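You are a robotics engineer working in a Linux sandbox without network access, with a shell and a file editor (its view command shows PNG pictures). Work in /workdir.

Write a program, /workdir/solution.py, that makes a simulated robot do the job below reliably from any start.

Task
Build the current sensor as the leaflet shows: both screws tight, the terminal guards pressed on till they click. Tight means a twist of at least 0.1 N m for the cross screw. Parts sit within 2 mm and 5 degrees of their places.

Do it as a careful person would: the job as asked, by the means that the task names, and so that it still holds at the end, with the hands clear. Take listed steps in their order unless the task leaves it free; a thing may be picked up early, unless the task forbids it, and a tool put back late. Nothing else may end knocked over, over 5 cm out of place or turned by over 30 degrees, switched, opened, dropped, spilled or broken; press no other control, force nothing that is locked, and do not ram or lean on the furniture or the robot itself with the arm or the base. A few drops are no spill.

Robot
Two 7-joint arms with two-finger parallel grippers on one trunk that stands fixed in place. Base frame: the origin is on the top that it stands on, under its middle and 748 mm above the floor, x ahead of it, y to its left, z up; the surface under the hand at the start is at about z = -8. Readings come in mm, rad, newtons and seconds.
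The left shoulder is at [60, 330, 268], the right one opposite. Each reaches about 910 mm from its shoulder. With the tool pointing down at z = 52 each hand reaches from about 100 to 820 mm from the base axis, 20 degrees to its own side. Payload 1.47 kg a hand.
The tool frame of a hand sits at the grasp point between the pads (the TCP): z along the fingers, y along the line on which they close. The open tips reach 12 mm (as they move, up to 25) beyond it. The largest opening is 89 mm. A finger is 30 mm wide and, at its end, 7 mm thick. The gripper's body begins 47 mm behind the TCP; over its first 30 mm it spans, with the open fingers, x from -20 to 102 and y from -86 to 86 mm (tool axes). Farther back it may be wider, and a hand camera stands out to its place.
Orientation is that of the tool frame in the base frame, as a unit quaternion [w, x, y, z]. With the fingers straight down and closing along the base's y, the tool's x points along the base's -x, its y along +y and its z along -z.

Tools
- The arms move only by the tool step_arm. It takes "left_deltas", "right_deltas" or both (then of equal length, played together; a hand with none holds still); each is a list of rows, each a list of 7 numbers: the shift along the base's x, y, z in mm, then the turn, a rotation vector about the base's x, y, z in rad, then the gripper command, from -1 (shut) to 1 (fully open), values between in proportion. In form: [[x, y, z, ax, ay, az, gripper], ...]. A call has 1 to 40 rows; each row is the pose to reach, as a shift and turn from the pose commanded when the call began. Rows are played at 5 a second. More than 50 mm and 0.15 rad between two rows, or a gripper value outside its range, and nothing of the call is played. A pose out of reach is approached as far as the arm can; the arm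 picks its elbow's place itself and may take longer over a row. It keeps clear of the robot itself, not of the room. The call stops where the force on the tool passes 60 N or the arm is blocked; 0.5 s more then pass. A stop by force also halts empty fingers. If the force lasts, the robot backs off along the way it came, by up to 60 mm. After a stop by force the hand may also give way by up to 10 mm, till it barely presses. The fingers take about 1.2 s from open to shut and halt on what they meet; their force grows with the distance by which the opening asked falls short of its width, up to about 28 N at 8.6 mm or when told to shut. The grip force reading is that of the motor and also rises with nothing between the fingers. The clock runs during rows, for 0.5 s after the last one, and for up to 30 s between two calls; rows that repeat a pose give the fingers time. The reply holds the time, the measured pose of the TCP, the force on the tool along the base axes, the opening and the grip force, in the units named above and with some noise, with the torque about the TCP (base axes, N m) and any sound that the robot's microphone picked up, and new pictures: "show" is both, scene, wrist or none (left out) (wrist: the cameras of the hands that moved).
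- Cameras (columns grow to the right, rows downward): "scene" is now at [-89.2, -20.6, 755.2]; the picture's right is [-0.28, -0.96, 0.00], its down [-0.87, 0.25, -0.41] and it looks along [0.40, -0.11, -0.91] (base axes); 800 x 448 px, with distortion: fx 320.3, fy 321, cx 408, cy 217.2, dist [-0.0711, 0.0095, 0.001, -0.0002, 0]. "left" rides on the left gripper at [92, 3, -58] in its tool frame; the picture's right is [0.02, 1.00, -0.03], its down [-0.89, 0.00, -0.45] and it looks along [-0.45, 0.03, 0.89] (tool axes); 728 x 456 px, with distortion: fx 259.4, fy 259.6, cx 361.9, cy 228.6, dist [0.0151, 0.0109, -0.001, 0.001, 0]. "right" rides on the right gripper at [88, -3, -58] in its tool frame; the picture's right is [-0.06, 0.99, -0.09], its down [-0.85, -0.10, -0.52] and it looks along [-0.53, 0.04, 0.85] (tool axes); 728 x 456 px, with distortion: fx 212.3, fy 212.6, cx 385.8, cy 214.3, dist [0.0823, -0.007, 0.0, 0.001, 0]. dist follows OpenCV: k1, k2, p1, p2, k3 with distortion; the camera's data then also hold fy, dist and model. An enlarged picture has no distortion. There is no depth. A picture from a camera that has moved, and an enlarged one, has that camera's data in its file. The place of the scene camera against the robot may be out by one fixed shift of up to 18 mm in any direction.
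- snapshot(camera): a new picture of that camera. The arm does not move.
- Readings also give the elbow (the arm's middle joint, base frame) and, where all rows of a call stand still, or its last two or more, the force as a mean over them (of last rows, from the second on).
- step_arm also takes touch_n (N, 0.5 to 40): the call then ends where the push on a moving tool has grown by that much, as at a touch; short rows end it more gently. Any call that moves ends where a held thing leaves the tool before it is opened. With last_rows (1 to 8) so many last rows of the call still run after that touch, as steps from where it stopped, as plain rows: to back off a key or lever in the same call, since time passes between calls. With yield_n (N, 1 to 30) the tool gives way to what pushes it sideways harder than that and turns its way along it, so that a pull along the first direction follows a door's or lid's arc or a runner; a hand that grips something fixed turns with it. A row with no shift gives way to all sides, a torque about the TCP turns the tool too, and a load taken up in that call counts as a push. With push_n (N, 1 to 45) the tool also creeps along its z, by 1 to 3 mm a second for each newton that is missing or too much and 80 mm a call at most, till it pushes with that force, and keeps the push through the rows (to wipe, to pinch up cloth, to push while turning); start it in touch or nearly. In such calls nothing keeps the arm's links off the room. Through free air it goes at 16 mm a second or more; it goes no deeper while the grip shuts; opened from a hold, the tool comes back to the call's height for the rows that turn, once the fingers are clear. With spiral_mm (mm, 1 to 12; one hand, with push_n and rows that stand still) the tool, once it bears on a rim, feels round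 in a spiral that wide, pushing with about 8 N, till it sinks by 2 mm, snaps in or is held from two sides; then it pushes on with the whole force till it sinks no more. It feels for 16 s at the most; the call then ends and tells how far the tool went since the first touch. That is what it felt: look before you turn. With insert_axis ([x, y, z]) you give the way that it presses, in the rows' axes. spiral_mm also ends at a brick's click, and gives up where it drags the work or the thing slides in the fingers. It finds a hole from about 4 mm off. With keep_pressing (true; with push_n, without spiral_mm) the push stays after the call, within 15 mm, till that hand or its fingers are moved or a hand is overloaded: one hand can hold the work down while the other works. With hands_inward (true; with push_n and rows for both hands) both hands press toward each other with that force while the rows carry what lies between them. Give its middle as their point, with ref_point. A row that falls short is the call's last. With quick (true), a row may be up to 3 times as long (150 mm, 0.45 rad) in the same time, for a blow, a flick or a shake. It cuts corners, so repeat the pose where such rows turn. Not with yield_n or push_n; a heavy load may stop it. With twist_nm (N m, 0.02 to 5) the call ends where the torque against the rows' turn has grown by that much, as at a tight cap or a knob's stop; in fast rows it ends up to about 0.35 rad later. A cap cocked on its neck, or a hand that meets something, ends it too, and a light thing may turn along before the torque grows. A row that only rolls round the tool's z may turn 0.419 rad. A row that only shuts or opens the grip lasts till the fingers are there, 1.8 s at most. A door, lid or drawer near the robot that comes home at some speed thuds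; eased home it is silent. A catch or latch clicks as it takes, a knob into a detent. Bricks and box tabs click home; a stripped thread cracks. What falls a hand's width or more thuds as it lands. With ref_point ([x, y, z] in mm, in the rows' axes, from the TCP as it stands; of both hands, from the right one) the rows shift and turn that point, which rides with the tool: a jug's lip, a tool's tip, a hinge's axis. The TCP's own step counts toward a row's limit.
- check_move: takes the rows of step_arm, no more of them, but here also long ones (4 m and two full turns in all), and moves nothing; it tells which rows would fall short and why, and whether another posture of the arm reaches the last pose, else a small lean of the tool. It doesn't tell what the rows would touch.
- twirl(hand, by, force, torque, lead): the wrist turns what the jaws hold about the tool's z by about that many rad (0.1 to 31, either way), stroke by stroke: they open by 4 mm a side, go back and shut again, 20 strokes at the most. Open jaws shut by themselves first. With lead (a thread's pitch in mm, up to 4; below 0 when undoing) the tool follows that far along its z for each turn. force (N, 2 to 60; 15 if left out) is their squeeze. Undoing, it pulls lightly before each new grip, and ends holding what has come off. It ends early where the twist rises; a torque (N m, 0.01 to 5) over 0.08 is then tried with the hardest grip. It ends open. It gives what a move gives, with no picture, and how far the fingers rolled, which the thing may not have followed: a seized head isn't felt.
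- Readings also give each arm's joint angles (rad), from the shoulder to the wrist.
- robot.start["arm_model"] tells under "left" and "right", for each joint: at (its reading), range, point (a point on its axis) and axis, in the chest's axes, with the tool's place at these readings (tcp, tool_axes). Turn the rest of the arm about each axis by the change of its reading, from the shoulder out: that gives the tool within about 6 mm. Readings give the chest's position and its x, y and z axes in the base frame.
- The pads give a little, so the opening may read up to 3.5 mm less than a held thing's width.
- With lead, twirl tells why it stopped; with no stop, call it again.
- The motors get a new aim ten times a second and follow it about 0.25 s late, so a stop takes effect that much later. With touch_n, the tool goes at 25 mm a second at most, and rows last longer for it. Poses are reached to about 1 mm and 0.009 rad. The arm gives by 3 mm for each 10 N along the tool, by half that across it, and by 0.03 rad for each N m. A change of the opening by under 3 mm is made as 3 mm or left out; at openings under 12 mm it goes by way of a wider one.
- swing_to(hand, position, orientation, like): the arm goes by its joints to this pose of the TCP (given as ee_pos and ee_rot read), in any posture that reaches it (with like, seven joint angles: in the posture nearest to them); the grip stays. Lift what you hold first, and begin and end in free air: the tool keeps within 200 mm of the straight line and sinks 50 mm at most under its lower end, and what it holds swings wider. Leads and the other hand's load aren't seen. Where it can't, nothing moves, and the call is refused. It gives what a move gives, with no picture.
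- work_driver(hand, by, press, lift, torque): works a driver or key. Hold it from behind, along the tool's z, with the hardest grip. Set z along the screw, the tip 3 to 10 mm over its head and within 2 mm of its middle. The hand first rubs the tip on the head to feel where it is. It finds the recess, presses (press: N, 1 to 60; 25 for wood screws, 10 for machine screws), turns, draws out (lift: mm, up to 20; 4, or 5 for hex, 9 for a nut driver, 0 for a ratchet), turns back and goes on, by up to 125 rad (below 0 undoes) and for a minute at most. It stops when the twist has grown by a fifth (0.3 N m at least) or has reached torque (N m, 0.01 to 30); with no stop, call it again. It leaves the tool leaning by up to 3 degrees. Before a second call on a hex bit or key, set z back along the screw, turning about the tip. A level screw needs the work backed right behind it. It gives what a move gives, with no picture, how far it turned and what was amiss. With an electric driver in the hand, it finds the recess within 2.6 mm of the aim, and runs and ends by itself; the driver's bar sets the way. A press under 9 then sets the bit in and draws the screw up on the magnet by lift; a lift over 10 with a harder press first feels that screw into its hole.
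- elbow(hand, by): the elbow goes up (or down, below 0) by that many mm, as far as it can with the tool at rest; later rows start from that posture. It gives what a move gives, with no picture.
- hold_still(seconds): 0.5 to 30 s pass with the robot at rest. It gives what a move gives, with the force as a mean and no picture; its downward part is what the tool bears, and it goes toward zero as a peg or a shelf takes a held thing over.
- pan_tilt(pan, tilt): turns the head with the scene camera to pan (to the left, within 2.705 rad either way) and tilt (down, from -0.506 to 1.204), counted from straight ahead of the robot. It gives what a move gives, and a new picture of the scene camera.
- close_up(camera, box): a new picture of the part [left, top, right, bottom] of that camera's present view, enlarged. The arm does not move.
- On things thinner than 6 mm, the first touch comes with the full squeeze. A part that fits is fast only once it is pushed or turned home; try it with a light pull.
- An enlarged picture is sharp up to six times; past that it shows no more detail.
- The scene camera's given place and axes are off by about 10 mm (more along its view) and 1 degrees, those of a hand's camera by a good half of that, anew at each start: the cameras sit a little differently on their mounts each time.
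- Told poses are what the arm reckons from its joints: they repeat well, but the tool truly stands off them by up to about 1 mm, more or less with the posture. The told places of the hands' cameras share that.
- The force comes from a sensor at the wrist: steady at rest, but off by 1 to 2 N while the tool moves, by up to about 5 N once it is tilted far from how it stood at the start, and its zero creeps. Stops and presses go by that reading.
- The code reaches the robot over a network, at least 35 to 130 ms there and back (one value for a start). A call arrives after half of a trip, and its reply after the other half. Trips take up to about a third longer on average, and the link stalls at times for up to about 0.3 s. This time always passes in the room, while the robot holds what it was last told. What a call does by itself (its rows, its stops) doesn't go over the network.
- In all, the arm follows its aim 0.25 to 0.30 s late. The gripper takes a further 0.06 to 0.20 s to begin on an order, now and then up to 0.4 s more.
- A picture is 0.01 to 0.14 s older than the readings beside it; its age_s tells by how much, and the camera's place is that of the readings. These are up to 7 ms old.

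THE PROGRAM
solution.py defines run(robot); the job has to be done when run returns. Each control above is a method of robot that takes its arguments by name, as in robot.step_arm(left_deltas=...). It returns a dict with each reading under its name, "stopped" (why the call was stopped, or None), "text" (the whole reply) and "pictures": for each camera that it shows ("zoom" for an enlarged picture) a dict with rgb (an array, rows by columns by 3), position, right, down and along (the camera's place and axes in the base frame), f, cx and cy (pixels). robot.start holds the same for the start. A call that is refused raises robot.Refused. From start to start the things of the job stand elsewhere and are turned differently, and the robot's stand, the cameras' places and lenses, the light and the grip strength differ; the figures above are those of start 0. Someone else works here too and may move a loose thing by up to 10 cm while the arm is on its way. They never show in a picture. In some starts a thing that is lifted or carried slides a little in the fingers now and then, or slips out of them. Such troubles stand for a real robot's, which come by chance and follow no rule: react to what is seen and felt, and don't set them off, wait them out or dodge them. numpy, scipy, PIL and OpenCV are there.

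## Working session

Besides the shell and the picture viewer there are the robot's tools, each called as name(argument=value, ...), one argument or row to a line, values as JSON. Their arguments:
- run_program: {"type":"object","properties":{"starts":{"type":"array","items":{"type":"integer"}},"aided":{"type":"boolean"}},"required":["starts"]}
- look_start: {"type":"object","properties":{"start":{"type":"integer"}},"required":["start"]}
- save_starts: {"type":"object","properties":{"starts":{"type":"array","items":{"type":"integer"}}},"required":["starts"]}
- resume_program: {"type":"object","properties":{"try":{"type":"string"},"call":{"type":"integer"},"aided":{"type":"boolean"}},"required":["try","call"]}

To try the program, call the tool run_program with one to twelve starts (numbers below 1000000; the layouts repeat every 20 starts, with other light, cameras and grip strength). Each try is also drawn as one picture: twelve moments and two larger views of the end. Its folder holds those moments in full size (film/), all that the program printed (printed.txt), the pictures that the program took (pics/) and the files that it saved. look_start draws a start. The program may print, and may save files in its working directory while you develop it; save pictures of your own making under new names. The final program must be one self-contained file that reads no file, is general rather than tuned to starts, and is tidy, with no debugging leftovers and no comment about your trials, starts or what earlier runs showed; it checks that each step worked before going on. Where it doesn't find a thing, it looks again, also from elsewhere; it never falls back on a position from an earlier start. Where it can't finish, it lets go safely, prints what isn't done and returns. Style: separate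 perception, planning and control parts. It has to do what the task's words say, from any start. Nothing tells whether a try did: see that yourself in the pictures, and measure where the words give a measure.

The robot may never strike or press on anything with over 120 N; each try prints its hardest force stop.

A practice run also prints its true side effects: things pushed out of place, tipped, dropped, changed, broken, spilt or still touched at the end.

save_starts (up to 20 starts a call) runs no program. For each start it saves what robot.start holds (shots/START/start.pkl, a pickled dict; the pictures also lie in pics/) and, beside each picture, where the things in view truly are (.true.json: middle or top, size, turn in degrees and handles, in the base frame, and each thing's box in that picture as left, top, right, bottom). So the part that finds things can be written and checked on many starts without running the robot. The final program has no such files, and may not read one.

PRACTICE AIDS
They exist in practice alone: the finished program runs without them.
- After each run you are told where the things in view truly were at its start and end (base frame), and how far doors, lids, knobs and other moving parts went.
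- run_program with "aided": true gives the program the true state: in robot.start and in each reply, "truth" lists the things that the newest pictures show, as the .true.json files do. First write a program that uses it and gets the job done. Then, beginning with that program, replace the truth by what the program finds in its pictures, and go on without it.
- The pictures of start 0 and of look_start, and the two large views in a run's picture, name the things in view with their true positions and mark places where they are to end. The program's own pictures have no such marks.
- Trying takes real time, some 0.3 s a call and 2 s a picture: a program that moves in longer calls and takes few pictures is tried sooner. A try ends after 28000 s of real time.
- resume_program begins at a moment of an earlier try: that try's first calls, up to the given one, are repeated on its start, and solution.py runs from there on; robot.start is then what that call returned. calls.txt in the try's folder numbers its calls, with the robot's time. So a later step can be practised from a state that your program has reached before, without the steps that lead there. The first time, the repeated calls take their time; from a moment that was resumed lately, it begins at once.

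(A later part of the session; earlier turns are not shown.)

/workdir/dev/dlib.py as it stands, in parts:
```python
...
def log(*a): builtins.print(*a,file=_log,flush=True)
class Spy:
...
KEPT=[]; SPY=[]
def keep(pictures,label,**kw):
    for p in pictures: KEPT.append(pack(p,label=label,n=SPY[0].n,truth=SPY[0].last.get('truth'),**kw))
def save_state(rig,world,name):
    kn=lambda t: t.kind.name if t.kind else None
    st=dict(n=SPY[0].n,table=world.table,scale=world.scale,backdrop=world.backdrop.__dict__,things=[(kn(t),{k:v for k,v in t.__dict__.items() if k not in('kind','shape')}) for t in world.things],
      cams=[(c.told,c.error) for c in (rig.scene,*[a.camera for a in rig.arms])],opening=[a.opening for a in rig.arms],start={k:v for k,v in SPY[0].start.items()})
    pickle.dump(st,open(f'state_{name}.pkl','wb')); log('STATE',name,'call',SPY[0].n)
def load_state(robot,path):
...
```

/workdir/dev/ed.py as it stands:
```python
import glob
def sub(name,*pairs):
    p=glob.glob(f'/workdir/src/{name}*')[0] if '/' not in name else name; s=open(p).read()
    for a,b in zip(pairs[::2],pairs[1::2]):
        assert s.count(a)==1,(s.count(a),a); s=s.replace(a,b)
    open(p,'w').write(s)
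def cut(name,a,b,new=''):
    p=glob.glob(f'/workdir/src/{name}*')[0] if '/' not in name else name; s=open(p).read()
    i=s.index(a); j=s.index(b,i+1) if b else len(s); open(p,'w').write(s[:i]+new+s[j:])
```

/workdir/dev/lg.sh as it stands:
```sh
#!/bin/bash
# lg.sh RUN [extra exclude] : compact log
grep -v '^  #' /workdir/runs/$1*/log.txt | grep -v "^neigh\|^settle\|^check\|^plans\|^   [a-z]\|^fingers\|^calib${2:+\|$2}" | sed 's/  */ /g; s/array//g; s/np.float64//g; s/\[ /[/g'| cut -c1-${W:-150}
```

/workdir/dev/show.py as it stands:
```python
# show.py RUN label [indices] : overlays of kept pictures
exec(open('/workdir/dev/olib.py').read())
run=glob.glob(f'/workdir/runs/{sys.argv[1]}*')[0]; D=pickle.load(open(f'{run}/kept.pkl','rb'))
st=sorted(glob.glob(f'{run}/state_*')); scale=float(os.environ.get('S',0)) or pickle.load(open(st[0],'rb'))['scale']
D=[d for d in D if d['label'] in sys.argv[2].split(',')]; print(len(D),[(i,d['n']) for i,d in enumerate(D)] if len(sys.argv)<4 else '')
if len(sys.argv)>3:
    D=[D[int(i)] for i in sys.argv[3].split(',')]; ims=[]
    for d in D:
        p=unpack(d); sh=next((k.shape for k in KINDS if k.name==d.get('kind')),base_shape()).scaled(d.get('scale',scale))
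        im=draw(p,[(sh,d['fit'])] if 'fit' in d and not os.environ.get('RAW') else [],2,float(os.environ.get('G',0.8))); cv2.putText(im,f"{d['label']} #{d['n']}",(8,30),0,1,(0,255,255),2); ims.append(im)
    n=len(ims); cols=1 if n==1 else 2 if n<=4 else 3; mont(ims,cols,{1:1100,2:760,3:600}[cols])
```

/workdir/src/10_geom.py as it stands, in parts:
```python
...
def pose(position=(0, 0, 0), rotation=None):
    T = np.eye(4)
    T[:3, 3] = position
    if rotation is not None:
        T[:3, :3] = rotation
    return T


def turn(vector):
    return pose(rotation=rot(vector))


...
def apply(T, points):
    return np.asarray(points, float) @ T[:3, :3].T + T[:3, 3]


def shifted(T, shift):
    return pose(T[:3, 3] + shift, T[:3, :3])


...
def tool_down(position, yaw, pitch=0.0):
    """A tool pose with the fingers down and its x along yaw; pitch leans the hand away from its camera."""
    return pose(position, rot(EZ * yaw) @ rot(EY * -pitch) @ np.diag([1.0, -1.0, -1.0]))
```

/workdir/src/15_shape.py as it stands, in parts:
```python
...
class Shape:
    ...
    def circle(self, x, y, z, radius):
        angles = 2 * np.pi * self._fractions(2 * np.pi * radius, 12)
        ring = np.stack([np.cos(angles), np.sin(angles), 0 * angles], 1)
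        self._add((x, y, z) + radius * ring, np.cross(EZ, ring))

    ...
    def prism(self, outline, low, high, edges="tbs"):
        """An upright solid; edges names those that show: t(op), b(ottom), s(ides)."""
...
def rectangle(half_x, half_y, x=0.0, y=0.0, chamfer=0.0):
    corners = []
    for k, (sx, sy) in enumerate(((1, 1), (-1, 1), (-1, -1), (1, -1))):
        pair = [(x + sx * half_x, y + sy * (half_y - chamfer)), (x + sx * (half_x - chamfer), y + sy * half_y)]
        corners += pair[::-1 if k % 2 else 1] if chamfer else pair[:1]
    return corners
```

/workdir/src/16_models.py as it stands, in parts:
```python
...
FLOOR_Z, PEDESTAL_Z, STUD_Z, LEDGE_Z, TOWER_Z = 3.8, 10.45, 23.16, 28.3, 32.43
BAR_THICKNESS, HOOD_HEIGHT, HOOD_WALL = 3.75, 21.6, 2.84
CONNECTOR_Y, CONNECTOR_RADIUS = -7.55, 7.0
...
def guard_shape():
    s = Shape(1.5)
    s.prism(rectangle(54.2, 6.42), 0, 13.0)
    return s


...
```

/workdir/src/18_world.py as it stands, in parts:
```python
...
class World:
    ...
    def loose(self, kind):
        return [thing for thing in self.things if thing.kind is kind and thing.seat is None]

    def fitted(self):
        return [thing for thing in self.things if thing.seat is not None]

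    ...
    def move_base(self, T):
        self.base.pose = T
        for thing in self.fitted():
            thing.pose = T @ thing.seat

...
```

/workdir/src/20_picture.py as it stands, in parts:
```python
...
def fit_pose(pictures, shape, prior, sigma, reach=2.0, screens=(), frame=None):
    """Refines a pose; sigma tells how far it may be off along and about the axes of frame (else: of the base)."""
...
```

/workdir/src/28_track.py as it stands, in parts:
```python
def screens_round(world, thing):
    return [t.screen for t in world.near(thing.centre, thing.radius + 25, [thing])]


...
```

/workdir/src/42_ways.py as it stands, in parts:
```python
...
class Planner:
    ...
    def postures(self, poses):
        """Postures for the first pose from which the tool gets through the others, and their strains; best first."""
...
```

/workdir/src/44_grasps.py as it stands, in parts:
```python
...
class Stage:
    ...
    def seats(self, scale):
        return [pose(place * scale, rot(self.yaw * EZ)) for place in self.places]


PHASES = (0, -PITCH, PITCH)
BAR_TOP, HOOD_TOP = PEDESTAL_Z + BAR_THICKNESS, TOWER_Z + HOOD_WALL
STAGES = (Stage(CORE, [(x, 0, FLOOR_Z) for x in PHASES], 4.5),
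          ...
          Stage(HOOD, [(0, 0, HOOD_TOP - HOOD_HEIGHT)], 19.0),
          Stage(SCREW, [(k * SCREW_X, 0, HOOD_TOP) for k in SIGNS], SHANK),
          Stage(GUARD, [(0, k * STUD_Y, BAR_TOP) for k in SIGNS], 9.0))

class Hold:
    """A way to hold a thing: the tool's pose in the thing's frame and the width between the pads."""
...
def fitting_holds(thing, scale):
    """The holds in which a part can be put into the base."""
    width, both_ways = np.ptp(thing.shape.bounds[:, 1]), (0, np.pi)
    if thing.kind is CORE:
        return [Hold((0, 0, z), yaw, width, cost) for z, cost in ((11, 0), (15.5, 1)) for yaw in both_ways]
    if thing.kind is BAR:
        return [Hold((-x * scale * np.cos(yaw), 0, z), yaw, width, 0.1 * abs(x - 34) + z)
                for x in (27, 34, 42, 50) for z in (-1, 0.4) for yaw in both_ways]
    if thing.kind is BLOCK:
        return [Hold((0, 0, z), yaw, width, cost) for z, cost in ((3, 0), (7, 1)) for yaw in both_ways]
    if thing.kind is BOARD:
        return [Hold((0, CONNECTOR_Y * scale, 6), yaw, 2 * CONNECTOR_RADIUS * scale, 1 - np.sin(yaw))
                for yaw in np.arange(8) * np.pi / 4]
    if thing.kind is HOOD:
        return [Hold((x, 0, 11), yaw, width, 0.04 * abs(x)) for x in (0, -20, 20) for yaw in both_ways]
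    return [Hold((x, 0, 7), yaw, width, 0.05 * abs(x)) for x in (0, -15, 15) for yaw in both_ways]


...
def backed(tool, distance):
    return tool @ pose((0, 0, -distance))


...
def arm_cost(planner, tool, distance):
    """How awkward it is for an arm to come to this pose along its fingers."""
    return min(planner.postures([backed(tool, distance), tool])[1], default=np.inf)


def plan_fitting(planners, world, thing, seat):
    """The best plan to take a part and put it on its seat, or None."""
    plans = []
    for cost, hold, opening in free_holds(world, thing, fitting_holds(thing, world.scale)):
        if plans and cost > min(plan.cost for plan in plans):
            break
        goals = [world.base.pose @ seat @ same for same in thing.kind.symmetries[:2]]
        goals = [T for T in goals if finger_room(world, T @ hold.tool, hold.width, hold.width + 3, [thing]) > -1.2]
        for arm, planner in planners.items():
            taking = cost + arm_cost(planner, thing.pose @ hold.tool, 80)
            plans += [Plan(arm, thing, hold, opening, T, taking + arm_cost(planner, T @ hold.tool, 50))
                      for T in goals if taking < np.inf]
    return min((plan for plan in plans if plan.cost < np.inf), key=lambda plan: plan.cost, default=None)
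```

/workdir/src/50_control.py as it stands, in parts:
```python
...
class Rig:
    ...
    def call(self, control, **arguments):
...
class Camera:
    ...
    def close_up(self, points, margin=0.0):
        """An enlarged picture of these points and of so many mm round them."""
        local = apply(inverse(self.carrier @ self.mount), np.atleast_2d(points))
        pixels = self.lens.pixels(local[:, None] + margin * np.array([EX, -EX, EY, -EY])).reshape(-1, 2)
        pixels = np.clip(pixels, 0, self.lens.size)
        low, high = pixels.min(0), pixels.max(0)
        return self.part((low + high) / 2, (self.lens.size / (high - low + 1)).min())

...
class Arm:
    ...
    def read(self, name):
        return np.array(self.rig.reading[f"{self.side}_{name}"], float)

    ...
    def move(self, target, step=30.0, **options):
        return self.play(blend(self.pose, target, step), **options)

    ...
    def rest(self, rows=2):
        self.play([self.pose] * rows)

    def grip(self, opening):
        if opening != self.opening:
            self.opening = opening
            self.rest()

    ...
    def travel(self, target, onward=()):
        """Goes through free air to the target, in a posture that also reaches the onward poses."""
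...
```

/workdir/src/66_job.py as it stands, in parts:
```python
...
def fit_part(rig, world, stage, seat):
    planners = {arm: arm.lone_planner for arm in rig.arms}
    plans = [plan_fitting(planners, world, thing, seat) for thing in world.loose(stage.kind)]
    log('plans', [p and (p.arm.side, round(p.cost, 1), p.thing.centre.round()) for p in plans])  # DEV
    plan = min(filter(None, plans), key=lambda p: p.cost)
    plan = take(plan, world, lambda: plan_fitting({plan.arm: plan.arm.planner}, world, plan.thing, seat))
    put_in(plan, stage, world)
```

resume_program(
  try="013_start109",
  call=373,
)

```text
start 109: the program ran to its end; ended at 425 s after 43 calls; force stops 0; side effects: cs hood is still touched; cs guard0 is still touched; picture: runs/015_start109/film.png
truly, at the start (base frame, mm): steel core middle [298.0, 234.0, 10.0], turned -73.0 degrees; copper bar middle [309.0, 366.0, 1.0], turned -79.0 degrees; sensing block middle [198.0, 369.0, 6.0], turned 144.0 degrees; steel core middle [428.0, 419.0, 10.0], turned 142.0 degrees; copper bar middle [370.0, 304.0, 13.0], turned -88.0 degrees; sensing block middle [88.0, 122.0, 6.0], turned -179.0 degrees; steel core middle [213.0, -17.0, 10.0], turned 46.0 degrees; copper bar middle [366.0, 263.0, 13.0], turned -79.0 degrees; sensing block middle [9.0, 190.0, 6.0], turned -94.0 degrees; long circuit board middle [209.0, -265.0, 8.0], turned -165.0 degrees; sensor hood middle [469.0, -199.0, 10.0], turned 6.0 degrees; terminal guard middle [172.0, -151.0, 6.0], turned -165.0 degrees; terminal guard middle [141.0, -64.0, 6.0], turned 111.0 degrees; leaflet middle [605.0, 130.0, 136.0], turned -82.0 degrees; cross screwdriver middle [447.0, 68.0, 13.0], turned -58.0 degrees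; current sensor base middle [316.0, 65.0, 25.0], turned -86.0 degrees
truly, at the end (base frame, mm): copper bar middle [317.0, 65.0, 21.0], turned -86.0 degrees; sensing block middle [198.0, 369.0, 6.0], turned 144.0 degrees; copper bar middle [320.0, 24.0, 21.0], turned 94.0 degrees; sensing block middle [88.0, 122.0, 6.0], turned -179.0 degrees; copper bar middle [315.0, 107.0, 21.0], turned -86.0 degrees; sensing block middle [9.0, 190.0, 6.0], turned -94.0 degrees; long circuit board middle [317.0, 65.0, 46.0], turned -86.0 degrees; sensor hood middle [216.0, 115.0, 493.0], turned -49.0 degrees; cross screw middle [221.0, 173.0, 3.0], turned 99.0 degrees; terminal guard middle [309.0, -330.0, 494.0], turned 81.0 degrees; cross screw middle [183.0, 103.0, 3.0], turned -121.0 degrees; terminal guard middle [141.0, -64.0, 6.0], turned 111.0 degrees
```

```bash
cd /workdir && dev/lg.sh 015; RAW=1 S=0.98 python3 dev/show.py 015 x 0,1,-2,-1
```

```text
look terminal guard 0.7439176428079803 0.8716934537561346 [-0.5 -0. -0.67]
at grasp (([0.45, -0.57, -0.33]), ([-0., 0., -0.]))
held 0.85 [-0.4 -0.17 -0.24] [-0.2 -7.7 3.57] at [-0.34 -0.17 32.03] doubt [0.13 0.04 0.18]
4 
```

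View /workdir/pics/m.png

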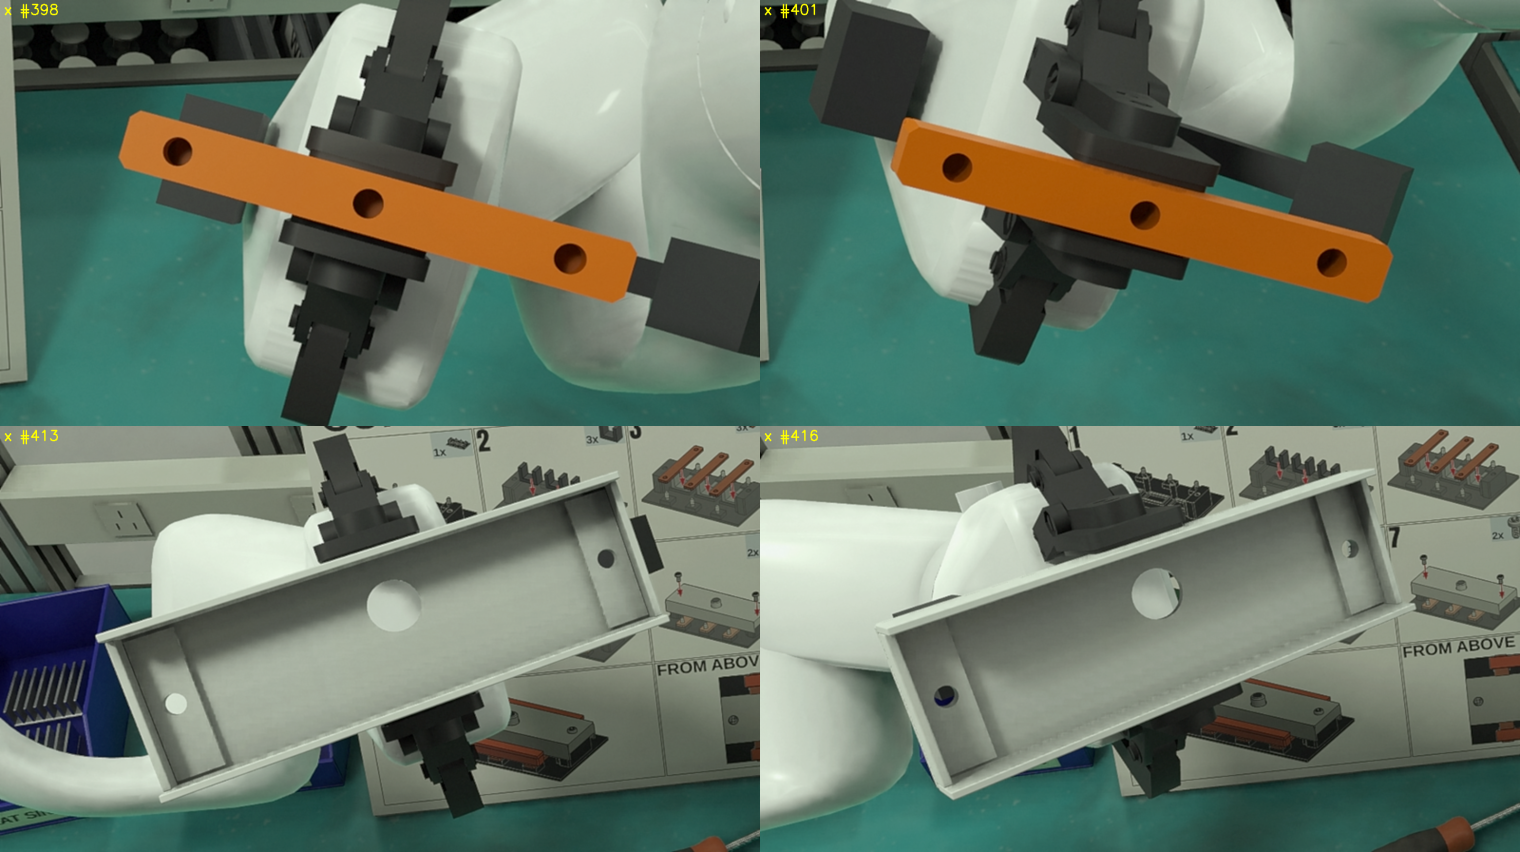

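```bash
cd /workdir/dev
cat > e1.py <<'E'
from ed import *
sub('16','BAR_THICKNESS, HOOD_HEIGHT, HOOD_WALL = 3.75, 21.6, 2.84','BAR_THICKNESS, GUARD_HEIGHT, HOOD_HEIGHT, HOOD_WALL, HOOD_PAD = 3.75, 13.0, 21.6, 2.84, 5.65',
'''    s.prism(rectangle(54.2, 6.42), 0, 13.0)
''','''    s.prism(rectangle(54.2, 6.55, chamfer=1.9), 0, GUARD_HEIGHT)
    for x in (-PITCH, 0, PITCH):
        s.circle(x, 0, 0, 3.25)
''')
sub('44','TOWER_Z + HOOD_WALL','TOWER_Z + HOOD_PAD','[(k * SCREW_X, 0, HOOD_TOP) for k in SIGNS], SHANK)','[(k * SCREW_X, 0, TOWER_Z + SHANK) for k in SIGNS], HOOD_PAD)',
'[(0, k * STUD_Y, BAR_TOP) for k in SIGNS], 9.0)','[(0, k * STUD_Y, STUD_Z - 2) for k in SIGNS], 2.0)',
'''    return [Hold((x, 0, 7), yaw''','''    if thing.kind is SCREW:
        lean = tool_down((0, 0, 1.5 * scale), 0, SCREW_LEAN)
        return [Hold(apply(lean, (11.3, 0, 5.4 * scale - 0.4)), 0, width, 0, SCREW_LEAN)]
    return [Hold((x, 0, GUARD_HEIGHT * scale - 4), yaw''',
'for same in thing.kind.symmetries[:2]]','for same in turns]','''    plans = []
''','''    plans = []
    turns = [turn(k * np.pi / 6 * EZ) for k in range(12)] if thing.kind is SCREW else thing.kind.symmetries[:2]
''','planner.postures([backed(tool, distance), tool])','planner.postures([shifted(tool, distance * EZ), tool])')
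E
python3 e1.py; cd ..; cat > solution.py <<'E'
exec(open('/workdir/dev/dlib.py').read())
def run(robot):
    robot=Spy(robot); SPY.append(robot); rig,world=load_state(robot,'/workdir/runs/013_start109/state_5.pkl')
    L,R=rig.arms
    try:
        hood=[t for t in world.things if t.kind is HOOD][0]; hood.seat=shifted(hood.seat,2.75*EZ); world.move_base(world.base.pose)
        world.things.remove(world.loose(SCREW)[0]); th=world.loose(SCREW)[0]
        stage=STAGES[5]; seat=stage.seats(world.scale)[0]
        fit_part(rig,world,stage,seat)
        save_state(rig,world,'6')
    except Exception: log(traceback.format_exc()); print('FAILED')
    pickle.dump(KEPT,open('kept.pkl','wb'))
E
```

```text
(no output)
```

resume_program(
  try="013_start109",
  call=373,
)

```text
start 109: the program ran to its end; ended at 407 s after 37 calls; force stops 0; side effects: none; picture: runs/016_start109/film.png
truly, at the start (base frame, mm): steel core middle [298.0, 234.0, 10.0], turned -73.0 degrees; copper bar middle [309.0, 366.0, 1.0], turned -79.0 degrees; sensing block middle [198.0, 369.0, 6.0], turned 144.0 degrees; steel core middle [428.0, 419.0, 10.0], turned 142.0 degrees; copper bar middle [370.0, 304.0, 13.0], turned -88.0 degrees; sensing block middle [88.0, 122.0, 6.0], turned -179.0 degrees; steel core middle [213.0, -17.0, 10.0], turned 46.0 degrees; copper bar middle [366.0, 263.0, 13.0], turned -79.0 degrees; sensing block middle [9.0, 190.0, 6.0], turned -94.0 degrees; long circuit board middle [209.0, -265.0, 8.0], turned -165.0 degrees; sensor hood middle [469.0, -199.0, 10.0], turned 6.0 degrees; terminal guard middle [172.0, -151.0, 6.0], turned -165.0 degrees; terminal guard middle [141.0, -64.0, 6.0], turned 111.0 degrees; leaflet middle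 [605.0, 130.0, 136.0], turned -82.0 degrees; cross screwdriver middle [447.0, 68.0, 13.0], turned -58.0 degrees; current sensor base middle [316.0, 65.0, 25.0], turned -86.0 degrees
truly, at the end (base frame, mm): copper bar middle [317.0, 65.0, 21.0], turned -86.0 degrees; sensing block middle [198.0, 369.0, 6.0], turned 144.0 degrees; copper bar middle [320.0, 24.0, 21.0], turned 94.0 degrees; sensing block middle [88.0, 122.0, 6.0], turned -179.0 degrees; copper bar middle [315.0, 107.0, 21.0], turned -86.0 degrees; sensing block middle [9.0, 190.0, 6.0], turned -94.0 degrees; long circuit board middle [317.0, 65.0, 46.0], turned -86.0 degrees; sensor hood middle [317.0, 66.0, 35.0], turned -86.0 degrees; cross screw middle [221.0, 173.0, 3.0], turned 99.0 degrees; terminal guard middle [172.0, -151.0, 6.0], turned -165.0 degrees; cross screw middle [313.0, 134.0, 47.0], turned -72.0 degrees; terminal guard middle [141.0, -64.0, 6.0], turned 111.0 degrees; current sensor base middle [317.0, 65.0, 25.0], turned -86.0 degrees; cross screwdriver middle [447.0, 68.0, 13.0], turned -58.0 degrees; leaflet middle [605.0, 130.0, 136.0], turned -82.0 degrees; capacitor middle [544.0, 406.0, 22.0], turned -80.0 degrees
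```

```bash
cd /workdir && dev/lg.sh 016; S=0.98 python3 dev/show.py 016 look,near,held,base,seated 1,2,3,4,6,-1
```

```text
look screw 0.8860220022524644 0.8641280813706259 [1.56 0.75 1.49]
at grasp (([0.63, -0.59, -0.26]), ([0., 0., -0.]))
held 0.97 [0.17 -0.01 0.26] [-0. 2.08 0.36] at [-13.26 -0.01 20.85] doubt [0.08 0.29 0.07]
held 0.9 [0.04 0.8 0.05] [0.02 0.39 -40.91] at [-13.22 0.78 20.9 ] doubt [0.08 0.28 0.07]
base 0.94 [0.88 -0.83 -0.13] [-0. 0.05 5.18]
crept False (([0.05, -1.15, -11.82]), ([0., 0., 0.]))
held 0.9 [0. -0.14 0.03] [0.02 0.23 10.47] at [-13.22 0.64 20.93] doubt [0.08 0.28 0.07]
base 0.92 [-0.26 0.24 0.05] [0.13 0.05 -0.16]
crept False (([-0.58, 0.46, 0.03]), ([-0., -0., 0.]))
base 0.24 [0.13 -0.14 -0.02] [-0. -0. -0.1]
seated 0.94 (([-0. , -0.12, 0.24]), ([0., 0., -0.]))
STATE 6 call 410
10 
```

View /workdir/pics/m.png

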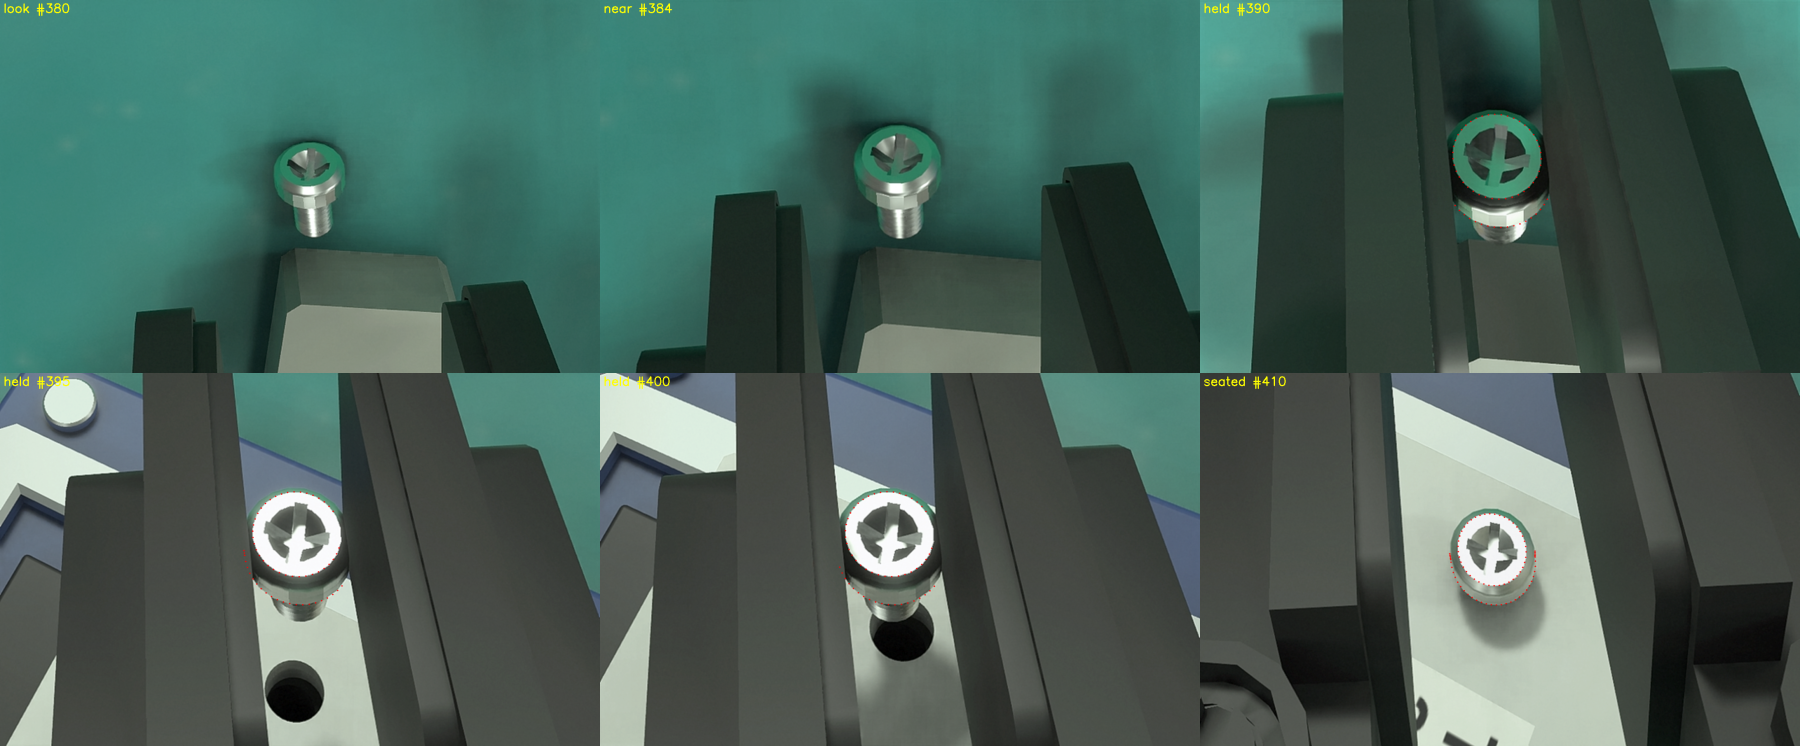

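```bash
cd /workdir; tail -2 runs/016*/calls.txt; cat > solution.py <<'E'
exec(open('/workdir/dev/dlib.py').read())
def run(robot):
    robot=Spy(robot); SPY.append(robot); rig,world=load_state(robot,'/workdir/runs/016_start109/state_6.pkl')
    arm=min(rig.arms,key=lambda a:a.pose[2,3])
    try:
        th=[t for t in world.fitted() if t.kind is SCREW][0]; th.pose=shifted(th.pose,-EZ)
        top=world.base.pose[2,3]+HOOD_TOP*world.scale
        arm.grip(20); T=tool_down((*th.pose[:2,3],top+0.8+25),0.0)
        def see():
            arm.rest(1); p=arm.camera.close_up(th.centre,14); ps=[p]
            best=max((fit_pose(ps,th.shape,shifted(th.pose,-d*EZ),(.3,.3,1,.05,.05,0),1.0,screens_round(world,th)) for d in range(0,6)),key=lambda f:f.support)
            keep(ps,'x',fit=best.pose,kind='screw'); log('screw',best.support,best.pose[:3,3]-(*th.pose[:2,3],top),best.pose[:3,2])
        arm.travel(shifted(T,25*EZ),[T]); see()
        arm.move(T,touch_n=4)
        for k in range(5):
            r=rig.call('twirl',hand=arm.side,by=10,force=15,torque=0.2); log(r['text'].split('head pan, tilt')[-1],[ (k,v) for k,v in r.items() if not k.startswith(('left','right','chest','text','head','pict'))]); arm.opening=20
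            see()
            if 'twist' in r['text'] and k>2: break
    except Exception: log(traceback.format_exc()); print('FAILED')
    pickle.dump(KEPT,open('kept.pkl','wb'))
E
```

```text
409 406.7 s close_up
410 406.9 s close_up
```

resume_program(
  try="016_start109",
  call=410,
)

```text
start 109: the program ran to its end; ended at 636 s after 25 calls; force stops 0; side effects: cs hood is still touched; picture: runs/017_start109/film.png
truly, at the start (base frame, mm): steel core middle [298.0, 234.0, 10.0], turned -73.0 degrees; copper bar middle [309.0, 366.0, 1.0], turned -79.0 degrees; sensing block middle [198.0, 369.0, 6.0], turned 144.0 degrees; steel core middle [428.0, 419.0, 10.0], turned 142.0 degrees; copper bar middle [370.0, 304.0, 13.0], turned -88.0 degrees; sensing block middle [88.0, 122.0, 6.0], turned -179.0 degrees; steel core middle [213.0, -17.0, 10.0], turned 46.0 degrees; copper bar middle [366.0, 263.0, 13.0], turned -79.0 degrees; sensing block middle [9.0, 190.0, 6.0], turned -94.0 degrees; long circuit board middle [209.0, -265.0, 8.0], turned -165.0 degrees; sensor hood middle [469.0, -199.0, 10.0], turned 6.0 degrees; terminal guard middle [172.0, -151.0, 6.0], turned -165.0 degrees; terminal guard middle [141.0, -64.0, 6.0], turned 111.0 degrees; leaflet middle [605.0, 130.0, 136.0], turned -82.0 degrees; cross screwdriver middle [447.0, 68.0, 13.0], turned -58.0 degrees; current sensor base middle [316.0, 65.0, 25.0], turned -86.0 degrees
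truly, at the end (base frame, mm): copper bar middle [315.0, 66.0, 21.0], turned -89.0 degrees; sensing block middle [198.0, 369.0, 6.0], turned 144.0 degrees; copper bar middle [316.0, 24.0, 21.0], turned 91.0 degrees; sensing block middle [88.0, 122.0, 6.0], turned -179.0 degrees; copper bar middle [314.0, 107.0, 21.0], turned -89.0 degrees; sensing block middle [9.0, 190.0, 6.0], turned -94.0 degrees; long circuit board middle [315.0, 66.0, 46.0], turned -89.0 degrees; sensor hood middle [316.0, 66.0, 35.0], turned -89.0 degrees; cross screw middle [221.0, 173.0, 3.0], turned 99.0 degrees; terminal guard middle [172.0, -151.0, 6.0], turned -165.0 degrees; cross screw middle [314.0, 134.0, 42.0], turned -171.0 degrees; terminal guard middle [141.0, -64.0, 6.0], turned 111.0 degrees; current sensor base middle [315.0, 66.0, 25.0], turned -89.0 degrees; cross screwdriver middle [447.0, 68.0, 13.0], turned -58.0 degrees; leaflet middle [605.0, 130.0, 136.0], turned -82.0 degrees; capacitor middle [544.0, 406.0, 22.0], turned -80.0 degrees
```

```bash
cd /workdir && W=500 dev/lg.sh 017; grep twirl runs/017*/log.txt | cut -c1-200;  S=0.98 python3 dev/show.py 017 x 0,1,2,3,4,-1
```

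```text
screw 0.5848223323837127 [0.09 0.38 4.46] [0.03 0.03 1. ]
: [0.0, 1.148]
strokes: 5 [('stopped', None), ('t', 459.2), ('fingers rolled', 10.001), ('strokes', 5)]
screw 0.8785958419545774 [0.62 0.19 2.28] [0.04 -0.01 1. ]
: [0.0, 1.148]
strokes: 5 [('stopped', None), ('t', 499.8), ('fingers rolled', 10.001), ('strokes', 5)]
screw 0.9477167788712585 [0.57 0.09 1.98] [0.01 -0.02 1. ]
: [0.0, 1.148]
strokes: 4 [('stopped', None), ('t', 539.6), ('fingers rolled', 10.001), ('strokes', 4)]
screw 0.6926830848082597 [-0.09 0.21 -0.67] [-0.02 0.03 1. ]
: [0.0, 1.148]
strokes: 5 [('stopped', None), ('t', 589.7), ('fingers rolled', 10.001), ('strokes', 5)]
screw 0.7072857426644288 [-0.65 0.09 -1.8 ] [-0.07 -0.09 0.99]
: [0.0, 1.148]
strokes: 5 [('stopped', None), ('t', 635.2), ('fingers rolled', 10.001), ('strokes', 5)]
screw 0.8965064854800098 [-0.08 0.53 -0.55] [0.01 0.03 1. ]
  #421 t459.2 twirl hand=right by=10 force=15 torque=0.2 -> [315.0, 133.2, 70.9] F[-0.7, 0.2, 0.4] M[0.0, -0.13, -0.01] g15.6  fingers rolled: 10.001 | strokes: 5
  #424 t499.8 twirl hand=right by=10 force=15 torque=0.2 -> [314.7, 133.2, 70.9] F[-0.3, 0.6, 0.5] M[-0.02, -0.08, 0.0] g16.0  fingers rolled: 10.001 | strokes: 5
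  #427 t539.6 twirl hand=right by=10 force=15 torque=0.2 -> [313.3, 133.7, 71.2] F[-0.7, 0.2, -0.1] M[0.0, -0.13, -0.01] g16.4  fingers rolled: 10.001 | strokes: 4
  #430 t589.7 twirl hand=right by=10 force=15 torque=0.2 -> [312.7, 133.4, 71.3] F[-0.7, 0.0, -0.3] M[0.01, -0.12, -0.02] g15.6  fingers rolled: 10.001 | strokes: 5
  #433 t635.2 twirl hand=right by=10 force=15 torque=0.2 -> [312.8, 133.6, 71.2] F[-0.7, 0.4, 0.1] M[-0.04, -0.09, -0.01] g15.6  fingers rolled: 10.001 | strokes: 5
6 
```

View /workdir/pics/m.png

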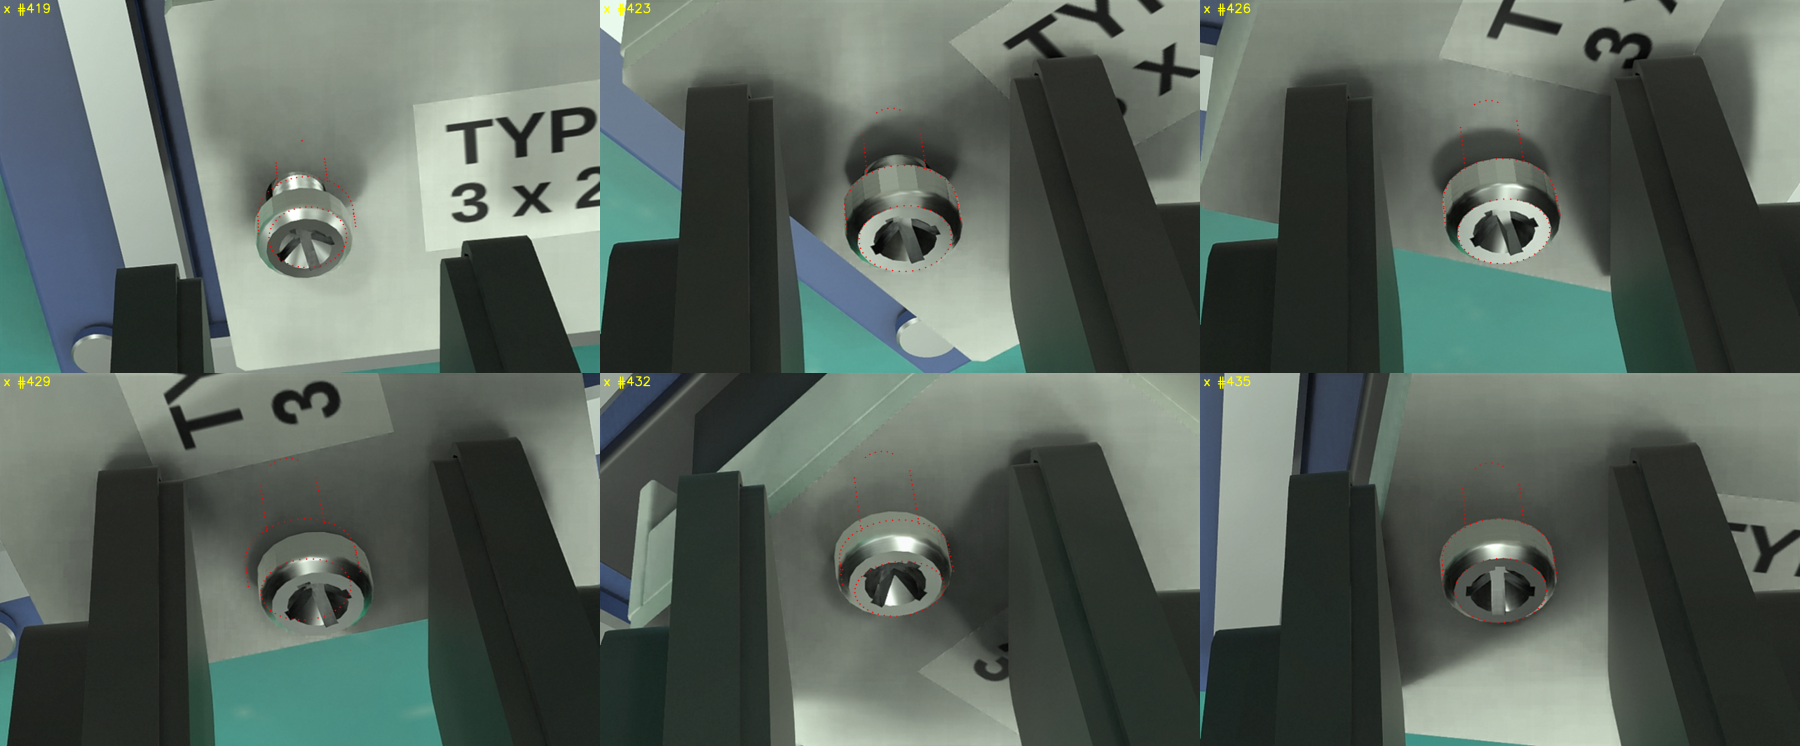

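```bash
cd /workdir && wc -l src/*.py dev/*.py && ls runs
```

```text
    12 src/00_head.py
    74 src/10_geom.py
   118 src/15_shape.py
   189 src/16_models.py
    56 src/17_kinds.py
   118 src/18_world.py
   276 src/20_picture.py
    78 src/22_colour.py
   104 src/24_calibrate.py
   117 src/26_recognise.py
    64 src/28_track.py
    51 src/40_kinematics.py
   166 src/42_ways.py
   128 src/44_grasps.py
   250 src/50_control.py
    54 src/60_setup.py
   121 src/64_handle.py
    34 src/66_job.py
   159 dev/dimfit.py
    43 dev/dlib.py
    17 dev/e1.py
     9 dev/ed.py
    11 dev/main1.py
    14 dev/mont.py
    35 dev/olib.py
    11 dev/show.py
     7 dev/t1.py
    14 dev/t10.py
     9 dev/t11.py
    38 dev/t12.py
     6 dev/t13.py
    30 dev/t14.py
     8 dev/t15.py
    10 dev/t2.py
    18 dev/t3.py
    21 dev/t4.py
    20 dev/t5.py
     7 dev/t6.py
    10 dev/t7.py
     8 dev/t8.py
     7 dev/t9.py
    44 dev/xlib.py
  2566 total
002_start14
004_start14
005_start14
006_start14
007_start16
007_start2
008_start100
008_start106
008_start109
008_start110
008_start112
008_start113
008_start117
008_start118
009_start109
010_start109
011_start109
012_start109
013_start109
014_start109
015_start109
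016_start109
017_start109
```

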